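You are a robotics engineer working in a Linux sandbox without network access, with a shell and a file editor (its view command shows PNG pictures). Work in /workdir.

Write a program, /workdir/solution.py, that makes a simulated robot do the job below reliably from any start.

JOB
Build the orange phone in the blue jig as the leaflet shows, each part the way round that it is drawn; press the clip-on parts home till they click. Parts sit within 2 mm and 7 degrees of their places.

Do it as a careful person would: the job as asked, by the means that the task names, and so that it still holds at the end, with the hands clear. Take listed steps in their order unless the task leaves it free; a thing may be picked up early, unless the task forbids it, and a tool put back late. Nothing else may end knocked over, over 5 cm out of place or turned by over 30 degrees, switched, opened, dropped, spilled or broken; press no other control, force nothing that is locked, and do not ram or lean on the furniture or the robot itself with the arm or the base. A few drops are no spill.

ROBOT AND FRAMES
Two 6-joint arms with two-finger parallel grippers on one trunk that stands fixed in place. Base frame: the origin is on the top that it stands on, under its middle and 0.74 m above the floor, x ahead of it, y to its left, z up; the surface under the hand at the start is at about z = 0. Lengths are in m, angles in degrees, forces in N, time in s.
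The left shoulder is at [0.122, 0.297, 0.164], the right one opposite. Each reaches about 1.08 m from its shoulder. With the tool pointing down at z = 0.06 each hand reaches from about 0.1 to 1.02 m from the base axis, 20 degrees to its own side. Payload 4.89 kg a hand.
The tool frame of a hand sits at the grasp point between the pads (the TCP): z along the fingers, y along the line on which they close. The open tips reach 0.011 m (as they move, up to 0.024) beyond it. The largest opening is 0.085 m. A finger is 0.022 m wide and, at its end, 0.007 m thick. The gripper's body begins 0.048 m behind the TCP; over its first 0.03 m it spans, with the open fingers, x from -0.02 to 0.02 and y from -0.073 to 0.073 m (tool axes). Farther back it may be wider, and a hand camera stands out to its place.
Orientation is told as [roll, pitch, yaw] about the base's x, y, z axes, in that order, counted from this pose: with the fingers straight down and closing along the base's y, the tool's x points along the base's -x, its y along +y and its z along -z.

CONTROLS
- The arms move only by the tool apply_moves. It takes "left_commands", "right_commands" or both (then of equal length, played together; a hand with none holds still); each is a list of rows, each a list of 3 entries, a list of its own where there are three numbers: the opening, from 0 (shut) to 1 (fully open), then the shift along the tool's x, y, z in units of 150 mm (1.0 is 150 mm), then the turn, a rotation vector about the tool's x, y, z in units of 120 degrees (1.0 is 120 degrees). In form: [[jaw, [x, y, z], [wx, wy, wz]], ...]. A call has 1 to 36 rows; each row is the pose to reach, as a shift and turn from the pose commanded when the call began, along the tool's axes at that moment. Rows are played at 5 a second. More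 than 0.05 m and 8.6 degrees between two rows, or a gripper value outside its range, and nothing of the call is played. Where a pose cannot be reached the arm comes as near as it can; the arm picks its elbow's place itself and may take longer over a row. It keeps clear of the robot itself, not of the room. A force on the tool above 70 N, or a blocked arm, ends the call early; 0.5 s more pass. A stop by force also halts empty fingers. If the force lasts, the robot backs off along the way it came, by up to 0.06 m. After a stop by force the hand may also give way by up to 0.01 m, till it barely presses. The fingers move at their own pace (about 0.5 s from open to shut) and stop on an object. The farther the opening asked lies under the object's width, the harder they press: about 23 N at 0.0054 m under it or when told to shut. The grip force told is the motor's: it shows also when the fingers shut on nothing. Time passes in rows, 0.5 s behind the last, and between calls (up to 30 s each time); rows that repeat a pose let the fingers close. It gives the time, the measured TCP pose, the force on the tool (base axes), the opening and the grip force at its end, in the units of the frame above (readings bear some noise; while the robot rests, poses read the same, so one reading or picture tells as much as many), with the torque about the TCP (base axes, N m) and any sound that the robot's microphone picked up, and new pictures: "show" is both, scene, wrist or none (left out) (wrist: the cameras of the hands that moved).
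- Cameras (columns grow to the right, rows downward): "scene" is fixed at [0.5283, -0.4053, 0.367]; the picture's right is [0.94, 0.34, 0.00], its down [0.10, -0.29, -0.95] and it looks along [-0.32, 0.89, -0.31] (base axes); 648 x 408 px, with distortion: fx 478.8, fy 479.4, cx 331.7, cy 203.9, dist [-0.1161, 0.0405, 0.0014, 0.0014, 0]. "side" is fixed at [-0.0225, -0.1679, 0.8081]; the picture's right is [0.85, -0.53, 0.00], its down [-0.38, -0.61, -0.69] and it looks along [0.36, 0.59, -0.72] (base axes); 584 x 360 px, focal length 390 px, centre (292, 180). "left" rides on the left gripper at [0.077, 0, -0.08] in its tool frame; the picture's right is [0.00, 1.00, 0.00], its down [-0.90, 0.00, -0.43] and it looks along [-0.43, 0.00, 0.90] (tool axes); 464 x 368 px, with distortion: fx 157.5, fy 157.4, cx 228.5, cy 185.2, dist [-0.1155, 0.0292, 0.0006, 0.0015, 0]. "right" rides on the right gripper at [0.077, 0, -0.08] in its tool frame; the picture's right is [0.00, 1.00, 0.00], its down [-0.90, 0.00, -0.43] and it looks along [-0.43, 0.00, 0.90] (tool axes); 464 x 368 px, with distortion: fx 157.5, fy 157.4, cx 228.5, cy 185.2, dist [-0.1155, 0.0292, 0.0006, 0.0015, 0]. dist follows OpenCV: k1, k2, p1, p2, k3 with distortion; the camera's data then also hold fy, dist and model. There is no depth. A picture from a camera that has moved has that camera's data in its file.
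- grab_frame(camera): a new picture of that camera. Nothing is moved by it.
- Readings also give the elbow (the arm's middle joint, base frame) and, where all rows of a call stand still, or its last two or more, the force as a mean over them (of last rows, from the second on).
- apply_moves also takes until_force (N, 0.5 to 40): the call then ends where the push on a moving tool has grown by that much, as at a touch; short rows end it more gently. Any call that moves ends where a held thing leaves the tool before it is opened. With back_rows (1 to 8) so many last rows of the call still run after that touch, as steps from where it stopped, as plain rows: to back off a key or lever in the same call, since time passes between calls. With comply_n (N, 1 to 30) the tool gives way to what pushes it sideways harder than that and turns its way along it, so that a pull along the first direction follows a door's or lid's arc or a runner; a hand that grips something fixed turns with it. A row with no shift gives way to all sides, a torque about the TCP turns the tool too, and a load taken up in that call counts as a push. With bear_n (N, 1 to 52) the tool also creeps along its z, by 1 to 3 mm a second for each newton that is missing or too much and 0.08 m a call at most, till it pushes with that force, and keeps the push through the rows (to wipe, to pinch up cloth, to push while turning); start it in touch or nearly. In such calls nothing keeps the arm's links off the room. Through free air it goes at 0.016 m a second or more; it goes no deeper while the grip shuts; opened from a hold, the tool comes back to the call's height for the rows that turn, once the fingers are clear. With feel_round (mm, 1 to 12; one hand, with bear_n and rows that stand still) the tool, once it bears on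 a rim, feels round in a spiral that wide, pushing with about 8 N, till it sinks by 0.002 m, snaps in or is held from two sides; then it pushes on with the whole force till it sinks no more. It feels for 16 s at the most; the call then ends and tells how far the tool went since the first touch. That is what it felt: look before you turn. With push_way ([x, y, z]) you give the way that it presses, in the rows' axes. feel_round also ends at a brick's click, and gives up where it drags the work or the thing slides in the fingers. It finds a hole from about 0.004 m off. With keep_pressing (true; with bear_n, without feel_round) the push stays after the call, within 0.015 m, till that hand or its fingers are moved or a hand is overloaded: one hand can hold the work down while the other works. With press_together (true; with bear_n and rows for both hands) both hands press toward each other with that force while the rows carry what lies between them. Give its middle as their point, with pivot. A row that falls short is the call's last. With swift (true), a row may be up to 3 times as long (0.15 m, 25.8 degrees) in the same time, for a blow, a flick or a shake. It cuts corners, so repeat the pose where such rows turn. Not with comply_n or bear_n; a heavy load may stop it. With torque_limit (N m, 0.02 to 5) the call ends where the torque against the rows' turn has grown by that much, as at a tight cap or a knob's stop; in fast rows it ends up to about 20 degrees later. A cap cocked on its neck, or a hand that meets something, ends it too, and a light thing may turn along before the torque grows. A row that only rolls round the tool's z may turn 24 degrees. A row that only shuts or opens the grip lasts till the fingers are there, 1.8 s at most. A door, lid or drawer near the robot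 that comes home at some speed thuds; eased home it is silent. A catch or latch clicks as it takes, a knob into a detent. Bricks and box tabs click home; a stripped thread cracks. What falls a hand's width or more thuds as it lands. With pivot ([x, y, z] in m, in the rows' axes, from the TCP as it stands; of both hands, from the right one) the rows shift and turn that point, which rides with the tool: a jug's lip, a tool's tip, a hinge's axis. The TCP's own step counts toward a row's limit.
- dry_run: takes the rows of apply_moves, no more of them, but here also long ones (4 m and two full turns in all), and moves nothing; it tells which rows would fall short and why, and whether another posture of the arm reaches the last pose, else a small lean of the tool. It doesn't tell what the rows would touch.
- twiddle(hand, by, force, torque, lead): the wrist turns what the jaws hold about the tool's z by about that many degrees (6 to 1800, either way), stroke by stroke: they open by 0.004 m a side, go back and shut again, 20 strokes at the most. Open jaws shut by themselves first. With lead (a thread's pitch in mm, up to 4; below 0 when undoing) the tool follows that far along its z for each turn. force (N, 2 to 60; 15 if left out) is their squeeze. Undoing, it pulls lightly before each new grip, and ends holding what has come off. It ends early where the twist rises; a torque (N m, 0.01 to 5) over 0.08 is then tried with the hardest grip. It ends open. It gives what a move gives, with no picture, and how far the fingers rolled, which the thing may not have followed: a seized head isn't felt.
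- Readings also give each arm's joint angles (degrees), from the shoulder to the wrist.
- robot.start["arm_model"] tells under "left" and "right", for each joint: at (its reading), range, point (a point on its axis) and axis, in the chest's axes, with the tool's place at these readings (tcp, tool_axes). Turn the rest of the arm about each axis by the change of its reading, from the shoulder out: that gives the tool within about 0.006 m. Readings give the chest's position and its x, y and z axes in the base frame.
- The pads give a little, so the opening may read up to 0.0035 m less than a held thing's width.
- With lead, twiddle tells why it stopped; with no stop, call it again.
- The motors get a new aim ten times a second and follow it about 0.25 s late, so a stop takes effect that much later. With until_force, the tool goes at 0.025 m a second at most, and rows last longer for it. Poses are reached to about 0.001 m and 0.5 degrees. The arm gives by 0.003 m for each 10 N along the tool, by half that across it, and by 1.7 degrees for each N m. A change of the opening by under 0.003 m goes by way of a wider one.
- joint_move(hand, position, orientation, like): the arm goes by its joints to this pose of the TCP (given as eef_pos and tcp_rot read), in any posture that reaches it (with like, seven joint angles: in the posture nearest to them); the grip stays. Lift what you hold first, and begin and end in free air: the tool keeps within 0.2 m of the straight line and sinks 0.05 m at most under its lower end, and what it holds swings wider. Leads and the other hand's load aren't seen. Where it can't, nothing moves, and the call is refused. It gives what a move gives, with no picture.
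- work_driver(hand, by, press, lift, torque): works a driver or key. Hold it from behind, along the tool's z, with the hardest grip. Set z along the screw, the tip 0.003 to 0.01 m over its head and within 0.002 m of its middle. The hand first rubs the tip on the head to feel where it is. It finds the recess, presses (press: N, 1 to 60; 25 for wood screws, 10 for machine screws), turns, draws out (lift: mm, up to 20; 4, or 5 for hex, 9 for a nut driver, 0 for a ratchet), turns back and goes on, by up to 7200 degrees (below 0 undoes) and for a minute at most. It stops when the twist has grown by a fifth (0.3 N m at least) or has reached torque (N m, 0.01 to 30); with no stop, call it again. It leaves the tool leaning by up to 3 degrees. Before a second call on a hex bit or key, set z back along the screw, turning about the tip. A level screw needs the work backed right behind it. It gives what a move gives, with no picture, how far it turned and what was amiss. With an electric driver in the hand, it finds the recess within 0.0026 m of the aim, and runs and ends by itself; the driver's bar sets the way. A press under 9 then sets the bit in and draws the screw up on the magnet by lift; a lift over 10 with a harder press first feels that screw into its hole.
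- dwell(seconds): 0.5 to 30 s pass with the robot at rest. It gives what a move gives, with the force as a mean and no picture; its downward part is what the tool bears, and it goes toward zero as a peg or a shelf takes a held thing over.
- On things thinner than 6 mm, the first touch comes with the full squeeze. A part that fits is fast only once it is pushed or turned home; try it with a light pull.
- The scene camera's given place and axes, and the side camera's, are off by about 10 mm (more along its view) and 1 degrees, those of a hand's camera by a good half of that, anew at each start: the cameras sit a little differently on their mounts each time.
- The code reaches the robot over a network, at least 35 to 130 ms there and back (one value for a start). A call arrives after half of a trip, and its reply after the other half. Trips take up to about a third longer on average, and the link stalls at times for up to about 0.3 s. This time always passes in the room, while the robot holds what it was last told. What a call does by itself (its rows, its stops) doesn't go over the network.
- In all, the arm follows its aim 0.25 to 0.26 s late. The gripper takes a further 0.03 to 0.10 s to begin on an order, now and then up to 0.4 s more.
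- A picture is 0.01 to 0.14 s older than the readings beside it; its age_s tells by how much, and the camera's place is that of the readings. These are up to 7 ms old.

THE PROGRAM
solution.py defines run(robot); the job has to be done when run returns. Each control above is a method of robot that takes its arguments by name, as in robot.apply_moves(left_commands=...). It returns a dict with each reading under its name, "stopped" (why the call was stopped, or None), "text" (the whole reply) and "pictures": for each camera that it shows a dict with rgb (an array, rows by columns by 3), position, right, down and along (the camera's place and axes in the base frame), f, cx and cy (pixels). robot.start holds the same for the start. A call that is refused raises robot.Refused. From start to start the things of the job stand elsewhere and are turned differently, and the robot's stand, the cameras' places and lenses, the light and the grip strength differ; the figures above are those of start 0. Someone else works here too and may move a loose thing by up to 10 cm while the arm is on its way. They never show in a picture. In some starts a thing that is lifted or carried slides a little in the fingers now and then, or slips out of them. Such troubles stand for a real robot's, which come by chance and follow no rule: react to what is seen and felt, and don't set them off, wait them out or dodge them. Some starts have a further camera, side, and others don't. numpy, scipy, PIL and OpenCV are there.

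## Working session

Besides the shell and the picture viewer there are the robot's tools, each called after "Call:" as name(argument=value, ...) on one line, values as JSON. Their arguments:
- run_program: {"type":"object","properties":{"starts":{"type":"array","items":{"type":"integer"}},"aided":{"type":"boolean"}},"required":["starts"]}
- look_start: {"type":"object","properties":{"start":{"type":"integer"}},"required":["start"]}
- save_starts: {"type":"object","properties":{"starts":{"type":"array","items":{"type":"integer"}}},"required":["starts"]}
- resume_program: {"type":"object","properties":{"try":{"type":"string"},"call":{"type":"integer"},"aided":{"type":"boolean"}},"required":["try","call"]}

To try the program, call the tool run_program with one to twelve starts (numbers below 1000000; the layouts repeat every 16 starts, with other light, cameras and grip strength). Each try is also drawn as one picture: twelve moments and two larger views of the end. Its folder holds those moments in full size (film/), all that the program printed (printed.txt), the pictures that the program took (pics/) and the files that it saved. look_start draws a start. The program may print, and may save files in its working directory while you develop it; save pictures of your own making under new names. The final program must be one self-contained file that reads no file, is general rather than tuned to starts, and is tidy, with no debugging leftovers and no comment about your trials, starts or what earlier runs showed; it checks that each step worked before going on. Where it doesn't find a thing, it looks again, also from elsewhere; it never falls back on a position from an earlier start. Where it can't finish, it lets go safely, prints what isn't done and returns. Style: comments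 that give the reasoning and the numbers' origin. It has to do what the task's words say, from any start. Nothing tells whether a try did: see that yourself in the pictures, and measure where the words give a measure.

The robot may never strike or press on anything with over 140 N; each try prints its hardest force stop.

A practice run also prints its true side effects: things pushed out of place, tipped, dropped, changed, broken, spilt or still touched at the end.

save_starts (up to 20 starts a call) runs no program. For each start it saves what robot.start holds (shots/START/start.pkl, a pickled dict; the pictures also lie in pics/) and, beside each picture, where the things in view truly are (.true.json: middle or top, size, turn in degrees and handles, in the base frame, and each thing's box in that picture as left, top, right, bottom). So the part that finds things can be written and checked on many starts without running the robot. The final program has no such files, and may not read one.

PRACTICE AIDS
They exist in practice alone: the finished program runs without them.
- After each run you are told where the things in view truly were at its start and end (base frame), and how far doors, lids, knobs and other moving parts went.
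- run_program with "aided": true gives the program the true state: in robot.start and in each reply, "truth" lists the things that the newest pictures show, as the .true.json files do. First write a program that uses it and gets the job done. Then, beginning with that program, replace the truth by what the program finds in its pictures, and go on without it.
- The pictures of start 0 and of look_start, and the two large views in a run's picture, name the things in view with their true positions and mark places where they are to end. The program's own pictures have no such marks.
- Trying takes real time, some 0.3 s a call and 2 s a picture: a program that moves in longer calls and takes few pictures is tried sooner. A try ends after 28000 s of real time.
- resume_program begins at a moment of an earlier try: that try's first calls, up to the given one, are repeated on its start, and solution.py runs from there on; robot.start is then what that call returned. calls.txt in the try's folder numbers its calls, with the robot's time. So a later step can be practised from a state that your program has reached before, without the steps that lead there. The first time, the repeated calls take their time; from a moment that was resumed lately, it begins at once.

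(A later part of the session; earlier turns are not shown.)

```bash
cd /workdir; ls; wc -l src/*; cat build.sh; cat src/80_work.py
```

```text
__pycache__
ba0.py
base.py
build.sh
dev.py
devwrap.py
e_dry.py
e_grip.py
e_main.py
e_mech.py
e_roll.py
e_survey.py
e_thin.py
exp.py
fake.py
geo.py
jigs.pkl
leaf.py
leaf2.py
lib.py
models0.py
ortho0.py
pics
pos9.pkl
runs
shapefit.py
shots
solution.py
src
start0
truth_util.py
v
x_drop.py
x_res.py
    80 src/00_head.py
   112 src/10_view.py
    62 src/20_room.py
   232 src/30_fit.py
   152 src/35_parts.py
    79 src/38_search.py
   215 src/40_kin.py
   258 src/50_rig.py
   137 src/60_grips.py
   355 src/70_find.py
   532 src/80_work.py
  2214 total
#!/bin/bash
# build.sh [extra files]: solution.py = src + extras;  build.sh final: src without the lines that end in #D
cd /workdir
if [ "$1" = final ]; then cat src/[0-9]*.py | grep -v '#D$' > solution.py; else cat src/[0-9]*.py "$@" > solution.py; fi
python3 -m py_compile solution.py


# ----------------------------------------------------------------------------------------------
# Choosing how to take a part
# ----------------------------------------------------------------------------------------------
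UNDER_PEDESTAL = 0.005      # a pedestal is 7 mm high, so the tips may reach this far below a part on it
FERRY = 4.0                 # the cost of setting a part down on the way, to take it anew
# A tumbled part is righted by leaning the hand over with it. At these leans the camera, on one side, and
# the cable's plug, on the other, still pass over the trays.
STEEPEST = (-32, 48)


def alikes(pose, part, seat):
    """The poses that look the same as this one. The first is turned least from the seat, as it was laid out."""
    poses = [pose @ Frame(R=turn_z(turn)) for turn in range(0, 360, part.symmetry or 30)]
    return sorted(poses, key=lambda alike: abs(wrap(alike.yaw - seat.yaw)))


def cluttered(view, plan):
    """The share of the ground under an open finger that is taken up, for the finger that is worse off."""
    tips = plan.pose(plan.grip.tips)[:, 2].min() - plan.hand.bench
    on_bench = tips < (TRAY_TOP / 2 if plan.grip.by_feel else TRAY_TOP + SKIM / 2)
    spots = [plan.tool([0, side * (plan.grip.width / 2 + PLAY + 0.004), fingertip(plan.grip.width)]) for side in BOTH]
    return max(taken_up(view, Frame(spot, turn_z(plan.tool.yaw)), (13, 5), 2 * MM, on_bench) for spot in spots)


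def awkwardness(hand, tools, opening):
    """For each tool frame the cost of working there; infinite where the arm cannot come, or not from above."""
    gaps = np.minimum(hand.room_for(tools, opening), hand.room_for([tool.shifted(0.04 * UP) for tool in tools], opening))
    stretch = np.linalg.norm([tool.p[:2] - SHOULDER[:2] * [1, SIDE[hand.side]] for tool in tools], axis=1)
    # Leaned over, the hand has to keep its camera and its plug over the trays, and higher over the phone.
    ends = np.array([tool([CAMERA_ON_TOOL, PLUG_ON_TOOL]) for tool in tools])
    over_phone = np.all(np.abs(hand.phone.inverse()(ends)[..., :2]) < [0.1, 0.06], -1)
    fits = (gaps > 2 * MM) & np.all(ends[..., 2] > 0.044 + 0.016 * over_phone, -1) & [tool.tilt < 49 for tool in tools]
    # Within the last 0.014 m the robot's own model of its body may be stricter than this one.
    tight = 40 * np.maximum(0, 0.02 - gaps) + 250 * np.maximum(0, 0.014 - gaps) + 2 * (gaps < 0.005)
    return np.where(fits, tight + 4 * np.maximum(0, stretch - 0.7), np.inf)


class Plan:
    """A hand takes a part that lies so with this grip, and brings it to its seat or, as a ferry, aside.

    lean: the hand's lean when it lets go. blind: the part is only hoped to stick up as far as this pose.
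    """

    def __init__(self, cost, hand, stance, pose, grip, play, blind):
        self.cost, self.hand, self.stance, self.pose, self.grip, self.play = cost, hand, stance, pose, grip, play
        self.tool, self.ferry, self.lean, self.blind = pose @ grip.tool, False, grip.lean, blind

    def as_ferry(self, cost, lean):
        plan = copy(self)
        plan.cost, plan.ferry, plan.lean = self.cost + self.grip.weakness + cost, True, lean
        return plan

    def rolled(self, lean):
        """How the part is turned, in its own axes, when the hand leans over to this lean."""
        return self.grip.tool.R @ turn_by([0, lean - self.grip.lean, 0]) @ self.grip.tool.R.T

    def righting(self):
        """The ferry that turns a tumbled part farthest toward face up and lets it fall least."""
        def askew(lean):
            return np.degrees(np.arccos(np.clip(self.rolled(lean)[2] @ self.stance.shape.face, -1, 1)))

        lean = min(STEEPEST, key=askew)
        gain, upward = askew(self.lean) - askew(lean), self.rolled(lean)[2]
        fall = max(0, np.min(self.stance.shape.points @ upward) - np.min(self.grip.tips @ upward))
        # It tips over from 30 degrees on if it stands on a side, from 75 if it lies face down. With less
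        # it is only brought to where the hand has more room.
        if gain < 0.42 * askew(self.lean):
            return self.as_ferry(2 * FERRY, self.lean)
        return self.as_ferry(0.3 * fall / MM - 0.08 * gain, lean)


class Planner:
    """Finds the next part and the best way to take it; what was tried before is tried last."""

    def __init__(self, finder):
        self.finder, self.part = finder, finder.wanted[0]
        self.hands = [hand for hand in finder.rig.hands.values() if hand.phone]
        self.grips = {self.part: seating_grips(self.part, finder.built)}
        self.last_seen, self.view, self.tried = None, None, []
        self.facing = np.zeros(3)       # where the part's face pointed when it was last let go

    def takings(self, hand, stance, pose):
        """Plans with the best grips of each kind for which the fingers have room where the part lies."""
        if stance not in self.grips:
            self.grips[stance] = all_grips(stance, (0, 22, -22, *STEEPEST))
        in_phone, floor = hand.phone.inverse() @ pose, pose(stance.shape.points)[:, 2].min()
        by_jig = self.finder.on_jig(pose.p, stance.shape.reach + 0.015)
        raised = floor - hand.bench > (TRAY_TOP + PEDESTAL_TOP) / 2
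        # Under a thin part there may be room down to the bench; on the jig the relief tells.
        floor = max(floor - UNDER_PEDESTAL, hand.bench + SKIM) if stance.thin or self.finder.on_jig(pose.p) else floor + SKIM
        kinds = {}
        for grip in self.grips[stance]:
            # Pressing on a part that stands on its pedestal would tip it off.
            if (raised and not self.tried) if grip.by_feel else pose(grip.tips)[:, 2].min() < floor - 0.1 * MM:
                continue
            for play in (PLAY, RELEASE)[:1 + by_jig]:
                lack = grip.lack(self.finder.relief, in_phone, play) if by_jig else 0.0
                # What lies against a wall or another part is often tilted, and stands higher than it seems.
                blind = lack > grip.spare
                cost = (2 * FERRY + 0.5 * lack / MM if blind else 2 * lack / MM) + (play < PLAY)
                if not (blind and (grip.lean or grip.by_feel)):
                    plan = Plan(cost, hand, stance, pose.shifted(blind * lack * UP), grip, play, blind)
                    kinds.setdefault(grip.kind, []).append(plan)
        for_seat = [min(plans, key=lambda plan: plan.cost + plan.grip.cost) for plans in kinds.values()]
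        for_ferry = [min(plans, key=lambda plan: plan.cost + plan.grip.weakness) for plans in kinds.values()]
        return list(dict.fromkeys(for_seat + for_ferry))

    def drawbacks(self, plan, view):
        """The cost of the way there, of things seen under the fingers and of repeating an earlier try."""
        hand, tool = plan.hand, plan.tool
        cost = 0.3 * np.linalg.norm(tool.p - hand.tool.p) + abs(wrap(tool.yaw - hand.tool.yaw)) / 900
        # The fingers of a handle grip may stand on the part itself.
        if view and not self.finder.on_jig(tool.p):
            cost += (2 if plan.grip.by_feel else 8) * cluttered(view, plan)
        for earlier in self.tried:
            if np.linalg.norm(earlier.tool.p - tool.p) < 0.04:
                cost += 2 * (tool.R[:, 1] @ earlier.tool.R[:, 1]) ** 4
                cost += 2 * (earlier.hand is hand and tool.R[:, 0] @ earlier.tool.R[:, 0] > 0.9)
        return cost

    def plans(self, hand, seen):
        """All the ways in which this hand can take the part as it is seen."""
        seat, cheapest, takings, found = hand.phone @ self.part.place, self.grips[self.part][0], [], []
        for index, pose in enumerate(alikes(seen.pose, seen.stance, seat)):
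            for plan in self.takings(hand, seen.stance, pose):
                plan.cost += 0.5 * bool(index)
                takings.append(plan)
        ferry = cheapest.cost - cheapest.weakness + FERRY * (1 + sum(plan.ferry for plan in self.tried))
        # What is not clearly seen to lie face up after a fall gets a better look on the bare bench first.
        unsure = self.finder.astray and not self.part.thin and seen.agreed < SURE
        for width in {plan.grip.width for plan in takings}:
            batch = [plan for plan in takings if plan.grip.width == width]
            tools = [plan.tool for plan in batch] + [seat @ plan.grip.tool for plan in batch]
            for plan, here, at_seat in zip(batch, *awkwardness(hand, tools, width + 2 * PLAY).reshape(2, -1)):
                if here == np.inf:
                    continue
                plan.cost += here + self.drawbacks(plan, seen.view)
                if seen.stance is not self.part:
                    found.append(plan.righting())
                    continue
                found.append(plan.as_ferry(ferry, plan.lean))
                plan.cost += plan.grip.cost + at_seat + 5 * FERRY * unsure
                found += [plan] * bool(at_seat < np.inf and not plan.blind)
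        return found

    def prospect(self, pose):
        """What it would cost to bring the part straight to its seat from this pose."""
        plans = [plan for hand in self.hands for plan in self.plans(hand, Sighting(self.part, pose))]
        return min((plan.cost for plan in plans if not plan.ferry), default=99)

    def best(self, plans):
        """The cheapest of these plans for which the other arm can get out of the way."""
        for plan in sorted(plans, key=lambda plan: plan.cost)[:40]:
            hand, ends = plan.hand, [plan.tool] + [plan.hand.phone @ self.part.place @ plan.grip.tool] * (not plan.ferry)
            hull = hand_hull(plan.grip.width + 2 * plan.play)
            if all(hand.other.parks(posture(hand.side, [end, end.shifted(0.05 * UP)], hull)[0]) for end in ends):
                return plan
        return None

    def choose_at(self, point, yaw):
        """The plan for the part near this point, or None if it is not there.

        The hand that takes it has to measure it itself; which hand is best may change with what is seen.
        """
        hands, seen = list(self.hands), {}
        latest = Sighting(self.part, Frame([*point[:2], 0.03 if self.finder.on_jig(point) else PEDESTAL_TOP], turn_z(yaw)))
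        while hands:
            plans = [plan for hand in hands for plan in self.plans(hand, seen.get(hand, latest))]
            for plan in plans:
                plan.cost += 0.7 * (plan.hand not in seen)
            plan = self.best(plans)
            if plan and plan.hand in seen:
                return plan
            if seen and not plan:
                break
            hand = plan.hand if plan else max(hands, key=lambda hand: SIDE[hand.side] * point[1])
            try:
                latest = seen[hand] = self.finder.inspect(hand, self.part, point)
            except Trouble as trouble:
                print(f"  {trouble}")
                hands.remove(hand)
                continue
            if not latest:
                return None
            # On a side it looks the same either way round, but it cannot have turned about by itself.
            if (latest.pose.R @ latest.stance.shape.face)[:2] @ self.facing[:2] < -0.5:
                latest.pose = latest.pose @ Frame(R=turn_z(180))
            self.last_seen, self.view, point = latest.lead, latest.view, latest.lead[0]
        if seen:
            raise Trouble("no hand can take it from where it lies")
        return None

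    def choose(self):
        for point, yaw in self.finder.whereabouts(self.part, self.last_seen):
            plan = self.choose_at(point, yaw)
            if plan:
                return plan
        return None


# ----------------------------------------------------------------------------------------------
# Building the phone
# ----------------------------------------------------------------------------------------------
SQUEEZE = 0.005         # the opening asked for lies this far under the part's width, which gives about 20 N
DRAG = 0.03             # the tips slide on a part that they drag, so it follows for about a third of this
ATTEMPTS = 14           # righting a part that fell face down takes about four


def holds(hand, grip):
    """A held part keeps the pads within about 1 mm of its width."""
    return -1.5 * MM < hand.opening - grip.width < 1.8 * MM


def confirm(hand, grip):
    if not holds(hand, grip):
        raise Trouble(f"the fingers stand {hand.opening / MM:.1f} mm apart instead of {grip.width / MM:.1f}")


class Fitter:
    """Brings the next part from wherever it is to its place in the phone."""

    def __init__(self, finder):
        self.rig, self.finder, self.part, self.planner = finder.rig, finder, finder.wanted[0], Planner(finder)
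        self.held = None        # the part's pose in the tool's axes while it is carried
        self.doubted = None     # a pose that the last look before the grip did not confirm
        self.touched = False    # whether this attempt has come near enough to shift the part
        self.judged = False     # whether it has been checked in its seat since it was last taken
        self.misses, self.dragged = 0, []       # grips in a row that did not get it; the ways it was dragged

    def sight(self, plan):
        """A last look from just above the part, since someone may have moved it meanwhile."""
        now = Sighting(plan.stance, *fit([plan.hand.look()], plan.stance.shape, plan.pose, "xy", SOFTS[1:]))
        print(f"  hover {(plan.pose.inverse() @ now.pose).p / MM} expl {now.agreed:.2f}")  #D
        # From here steel can look just like the tray, so a place that was measured twice is believed.
        twice = self.doubted and np.linalg.norm(self.doubted.p - plan.pose.p) < 0.002
        if not twice and (now.agreed < 0.1 or np.linalg.norm(now.pose.p - plan.pose.p) > 0.003):
            self.doubted = plan.pose
            self.planner.tried.remove(plan)
            raise Trouble("it does not show where it was seen")

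    def reach_down(self, plan):
        """Lets the open fingers down beside the part; returns how much higher than expected it lies."""
        hand, out = plan.hand, plan.pose.R[:, 2]
        if plan.grip.by_feel:
            # A handle is 1.8 to 3 mm high, so the tips are pressed on the ground round it.
< truncated lines 301-324 >
...lay == PLAY) + [-1.5 * MM, -SQUEEZE]
        hand.set_jaw(*(grip.width + step for step in steps))
        print(f"  grip s{self.finder.stances(self.part).index(plan.stance)} c{grip.closing} l{grip.lean}>{plan.lean} feel {grip.by_feel} play {plan.play / MM} tips {grip.tips[:, 2].min() / MM:.1f} up {higher[2] / MM:.1f} short {grip.short / MM:.1f} cost {plan.cost:.1f} ferry {plan.ferry} {hand.side}: w {(hand.opening - grip.width) / MM:.1f} f {hand.reading('gripper_force')} {hand.force}")  #D
        # What has fallen may lie askew, and any hold will do to bring it onto the bare bench. On the jig,
        # though, something narrower may be another part.
        narrowest = grip.width if self.finder.on_jig(plan.pose.p) else hand.jaw + 2 * MM
        makeshift = self.finder.astray and not holds(hand, grip) and narrowest < hand.opening < 2 * plan.stance.shape.reach
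        if makeshift:
            plan.grip = grip = copy(grip)
            grip.width = hand.opening
        confirm(hand, grip)
        start = hand.tool if grip.by_feel else down
        stopped = hand.rows([start.shifted(height * MM * out) for height in (1.5, 4, 4, 4, 4)])
        print(f"  lift {hand.force}")  #D
        # No part weighs 1 N; a tray or the phone that came along would pull with 2 N or more.
        if hand.force[2] < -1.8:
            hand.rows([start])
            raise Trouble("it does not come up by itself")
        self.held, corners = held, np.abs(plan.stance.shape.points).max(0)
        hand.load = [[*held(corners * [i, j, 0]), 0.005] for i, j in CORNERS]
        if stopped or hand.rise(0.019, out):
            raise Trouble("it is lost on the way up")
        self.check_hold(plan)
        self.misses = 0
        if makeshift and not plan.ferry:
            raise Trouble("it is not held as planned")

    def drag(self, plan):
        """Draws a part that the fingers do not get round into the open, with the shut tips on its top."""
        hand, options = plan.hand, []
        top, outline = plan.pose(plan.stance.presses.mean(0)), plan.stance.shape.points @ plan.pose.R.T
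        for heading, turn in product(range(0, 360, 30), (90, -90)):
            way, across, _ = turn_z(heading).T
            ahead = Frame(plan.pose.p + (np.max(outline @ way) + DRAG / 2 + 2 * MM) * way, turn_z(heading))
            cost = 10 * taken_up(self.planner.view, ahead, (15, int(np.ptp(outline @ across) / 2 / MM) + 6), 2 * MM, False)
            # Only the fingers' rear end stands on the part, so that they keep off what lies behind it.
            tool = nip_frame(top + 0.008 * way, heading + turn, 0, 0.0)
            cost += awkwardness(hand, [tool, tool.shifted(DRAG * way)], 0.0).max() + abs(wrap(tool.yaw - hand.tool.yaw)) / 900
            options.append((cost + sum(way @ earlier > 0.8 for earlier in self.dragged), tool, way))
        _, tool, way = min(options, key=lambda option: option[0])
        self.dragged.append(way)
        hand.jaw, self.misses = 0.0, 0
        hand.travel(tool.shifted(0.018 * UP), [tool])
        hand.lower(tool.shifted(0.005 * UP))
        hand.bear(2, 22)
        print(f"  drag {way} {(hand.tool.p - tool.p) / MM} {hand.force}")  #D
        if hand.tool.p[2] > tool.p[2] + 2.5 * MM:
            raise Trouble("the fingers land on something higher")
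        start = hand.aim
        hand.rows([start.shifted(step * way) for step in np.linspace(0, DRAG, 13)], bear_n=2)
        print(f"  dragged {(hand.tool.p - tool.p) / MM} {hand.force}")  #D
        hand.rise(0.02)

    def check_hold(self, plan):
        """Makes sure that the part is still between the pads and has not slid along them."""
        hand = plan.hand
        view = hand.look()
        confirm(hand, plan.grip)
        expected = view.tool @ self.held
        pose, (compared,) = fit([view], plan.stance.shape, expected, "yx"[plan.grip.closing // 90 % 2], SOFTS[1:])
        slid = np.linalg.norm(pose.p - expected.p)
        print(f"  in hand {(expected.inverse() @ pose).p / MM} expl {compared.explained:.2f} w {(hand.opening - plan.grip.width) / MM:.1f} f {hand.reading('gripper_force')}")  #D
        # This one slanted view, half hidden by the fingers, is good to about 2 mm. A ferry can do with more.
        if compared.explained > 0.4 and slid > 2.5 * MM and not plan.ferry:
            self.held = view.tool.inverse() @ pose
            raise Trouble(f"it has slid by {slid / MM:.1f} mm in the fingers")

    def set_down(self, plan, goal, hover, seating=False):
        """Lets the held part down onto what is under the goal pose, from this height on by feel, and lets go."""
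        hand, tool = plan.hand, goal @ self.held.inverse()
        hand.travel(tool.shifted((hover + 0.012) * UP), [tool])
        if seating:
            self.check_hold(plan)
            hand.settle(hand.lower(tool.shifted(hover * UP)), (0.3, 0.3, 0.8))
        else:
            hand.settle(hand.lower(tool.shifted(hover * UP), UP, hover), (0.8, 0.8, 1.2))
        confirm(hand, plan.grip)
        hand.bear(2, int(1.5 * hover / MM) + 5)     # at 2 N it creeps 0.7 mm a row
        if hand.force[2] < 0.8:
            hand.bear(2, 5)
        print(f"  down {(hand.tool @ self.held).p / MM - goal.p / MM} {hand.force} {self.rig.sounds}")  #D
        self.let_go(plan, RELEASE if seating else PLAY)
        self.finder.astray = False
        hand.rise(hover + 0.012)

    def let_go(self, plan, play):
        pose = plan.hand.tool @ self.held
        self.planner.last_seen, self.planner.facing = Sighting(plan.stance, pose).lead, pose.R @ plan.stance.shape.face
        self.held, plan.hand.load = None, []
        plan.hand.set_jaw(plan.grip.width + 2 * play)

    def aside(self, plan):
        """A pose in which the part can be set down and taken again, turned to suit the next grip."""
        hand, shape, rolled = plan.hand, plan.stance.shape, Frame(R=plan.rolled(plan.lean))
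        if plan.grip.below_foot and self.finder.stands(hand, plan):
            # The tips would meet the bench first, so it goes back where it was. Turned by 20 degrees, it
            # still overhangs its pedestal where the pads take it.
            choices = [[plan.pose @ Frame(R=turn_z(turn)) for turn in ((20, -20) if plan.ferry else (0,))]]
        else:
            lowest = rolled(np.vstack([shape.points, plan.grip.tips]))[:, 2].min()
            choices = ([Frame(spot - lowest * UP, turn_z(hand.phone.yaw + turn)) @ rolled for turn in range(0, 360, 45)]
                       for spot in self.finder.bare_spots(hand, shape.reach + 0.025))
        for goals in choices:
            costs = awkwardness(hand, [goal @ plan.grip.tool for goal in goals], plan.grip.width + 2 * PLAY)
            for index, goal in enumerate(goals):
                costs[index] += abs(wrap((goal @ plan.grip.tool).yaw - plan.tool.yaw)) / 900
                if plan.stance is self.part and costs[index] < np.inf:
                    costs[index] += self.planner.prospect(goal)
            if costs.min() < np.inf:
                return goals[costs.argmin()]
        raise Trouble("there is no spot to set it down on")

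    def check_seat(self, hand, view):
        """Sees whether the part lies in its place; returns where the phone shows."""
        part = self.part
        phone, _ = fit([view], assembly(self.finder.built + [part]), hand.phone, "xyZ", SOFTS[1:])
        phone = phone if np.linalg.norm(phone.p - hand.phone.p) < 2 * MM else hand.phone
        seat = phone @ part.place
        pose, (compared,) = fit([view], part.shape, seat, "xy" + "Z" * bool(part.symmetry), SOFTS[1:])
        off = seat.inverse() @ pose
        print(f"  placed {off.p[:2] / MM} {off.yaw:.1f} expl {compared.explained:.2f}; phone {(hand.phone.inverse() @ phone).p[:2] / MM} {(hand.phone.inverse() @ phone).yaw:.2f} {self.rig.sounds}")  #D
        # One view tells a small part's turn to some degrees only, and dark parts hardly show against the
        # phone. The touch that follows tells more surely; this look keeps it from crushing a stray part.
        if compared.explained > 0.35 and (np.linalg.norm(off.p) > 2 * MM or abs(off.yaw) > 10) and not self.rig.clicked:
            raise Trouble(f"it lies {np.linalg.norm(off.p) / MM:.1f} mm and {abs(off.yaw):.0f} degrees off its place")
        return phone

    def come_over(self, hand, spot):
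        """Brings the shut fingertips to 5 mm over a spot of the seated part; returns the tool that touches it."""
        costs, tools = zip(*[(cost, hand.phone @ tool) for cost, tool in press_tools(self.part, spot, self.finder.relief)])
        costs += awkwardness(hand, tools, 0.0) + [abs(wrap(tool.yaw - hand.tool.yaw)) / 300 for tool in tools]
        hand.jaw = 0.0
        for tool in [tools[index] for index in np.argsort(costs)[:4] if costs[index] < np.inf]:
            try:
                hand.travel(tool.shifted(0.018 * UP), [tool])
                hand.settle(hand.lower(tool.shifted(0.005 * UP)), (0.8, 0.8, 1.2))
                return tool
            except Trouble as trouble:
                print(f"  pressing another way: {trouble}")
                hand.rise(0.015)
        raise Trouble("the fingers cannot get over it")

    def press(self, hand):
        """Feels the part's height with the shut fingertips, and presses it till it is home."""
        part = self.part
        for spot in part.presses:
            tool = self.come_over(hand, spot)
            hand.bear(2, 13)
            for force in (5, 10, 18, 30):       # the clips take about 10 N at most
                hand.bear(force, 4)
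                proud = (hand.tool.p - tool.p)[2]
                print(f"  press {hand.force[2]:.0f}N: {proud / MM:.2f} {self.rig.sounds}")  #D
                home = self.rig.clicked and force >= 10 if part.clips else proud < MM
                if home or not -2 * MM < proud < 3.5 * MM:
                    break
            hand.rise(0.02)
            # The walls of the pockets are 2 mm high, and the arm reads heights to about 0.5 mm.
            if not self.rig.clicked and not -1.4 * MM < proud < MM:
                raise Trouble(f"its top feels {proud / MM:+.1f} mm off its height")
        if part.clips and not self.rig.clicked:
            raise Trouble("it does not click")

    def recover(self, plan):
        """After a trouble: what is still held is set down where it can be taken again, and the hand comes up."""
        hand = plan.hand
        if self.touched:
            self.finder.astray = self.finder.upset = True
        try:
            if self.held:
                hand.hold(2)        # empty fingers need this long to shut
                confirm(hand, plan.grip)
                self.set_down(plan, self.aside(plan), 0.006)
        except Trouble as trouble:
            print(f"  {trouble}")
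            if self.held:
                hand.hold(2)
                for _ in range(4):      # what is still held goes down onto whatever lies under it
                    if plan.grip.width - hand.opening < 1.5 * MM and hand.force[2] < 0.8:
                        hand.bear(2, 36)
                self.let_go(plan, RELEASE)
        if hand.jaw < hand.opening - MM:
            hand.set_jaw(hand.opening + 2 * RELEASE)
        if hand.tool.p[2] < TRAVEL_HEIGHT - 0.01:
            hand.rise(0.03)

    def attempt(self, plan):
        """One go at the part. Returns whether it is home."""
        hand, part = plan.hand, self.part
        seat, self.rig.sounds, self.touched = hand.phone @ part.place, [], False
        if self.misses > 1 and not self.finder.stands(hand, plan) and not covers(FRAME, hand.phone.p, hand.phone.yaw, plan.pose.p):
            self.drag(plan)
            return False
        off = offset(alikes(plan.pose, plan.stance, seat)[0], seat) * [1, 1, 0.5, 0, 0, part.shape.reach * bool(part.symmetry)]
        if plan.stance is not part or np.linalg.norm(off) > 1.5 * MM or self.judged:      # else it fell into its seat
            goal = self.aside(plan) if plan.ferry else seat
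            self.planner.tried.append(plan)
            self.judged = False
            self.pick(plan)
            if plan.ferry:
                self.set_down(plan, goal, 0.006)
                return False
            self.set_down(plan, seat, max(part.shape.height + MM, plan.grip.short + 3 * MM), seating=True)
        self.judged = self.touched = True
        view = self.rig.look_at(seat([0, 0, part.shape.level]), CLOSE + 0.3 * part.shape.reach, hands=[hand])
        phone = self.check_seat(hand, view) if view else hand.phone
        self.press(hand)
        # The frame has 0.5 mm of play in the jig, and one view measures it to about 0.3 mm.
        change = offset(phone, hand.phone) * (0.4 if self.finder.built else 1)
        for each in self.planner.hands:
            each.phone = nudged(each.phone, change)
        return True

    def fit_in(self):
        """Brings the part home, trying again from wherever it then is. Returns the hand that did it, or None."""
        for _ in range(ATTEMPTS):
            plan = None
            try:
                plan = self.planner.choose()
                if not plan:
                    print(f"  the {self.part.name} is not to be found")
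                    break
                if self.attempt(plan):
                    return plan.hand
            except Trouble as trouble:
                print(f"  {self.part.name}: {trouble}")
                if plan:
                    self.recover(plan)
                    if self.part.clips and self.rig.clicked:    # it is fast, and must not be pulled at
                        return plan.hand
        return None


def withdraw(rig):
    """Lets go of anything still held, and takes both hands up and away from the work."""
    for hand in rig.hands.values():
        try:
            if hand.jaw < hand.opening - MM:
                hand.set_jaw(hand.opening + 2 * RELEASE)
            if hand.tool.p[2] < TRAVEL_HEIGHT:
                hand.rise(0.03)
            for height in (0.25, 0.18):
                goal = hand.tool.shifted((height - hand.tool.p[2]) * UP)
                path = hand.tool.p[2] < height - 0.03 and hand.path_to(goal)
                if path:
                    hand.follow(path)
        except (Trouble, rig.robot.Refused) as trouble:
            print(f"  {trouble}")


def run(robot):
    rig = Rig(robot)
    finder = Finder(rig)
    try:
        finder.start()
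        # Later parts would cover a missing one, so the work ends at the first that does not go in.
        while finder.wanted and (hand := Fitter(finder).fit_in()):
            finder.tick_off(hand)
            print(f"{finder.built[-1].name}: in place" + ", clicked home" * finder.built[-1].clips)
    except (Trouble, robot.Refused) as trouble:
        print(f"stopping: {trouble}")
    withdraw(rig)
    print("Not done: " + ", ".join(part.name for part in finder.wanted) if finder.wanted else "The phone is built.")
```

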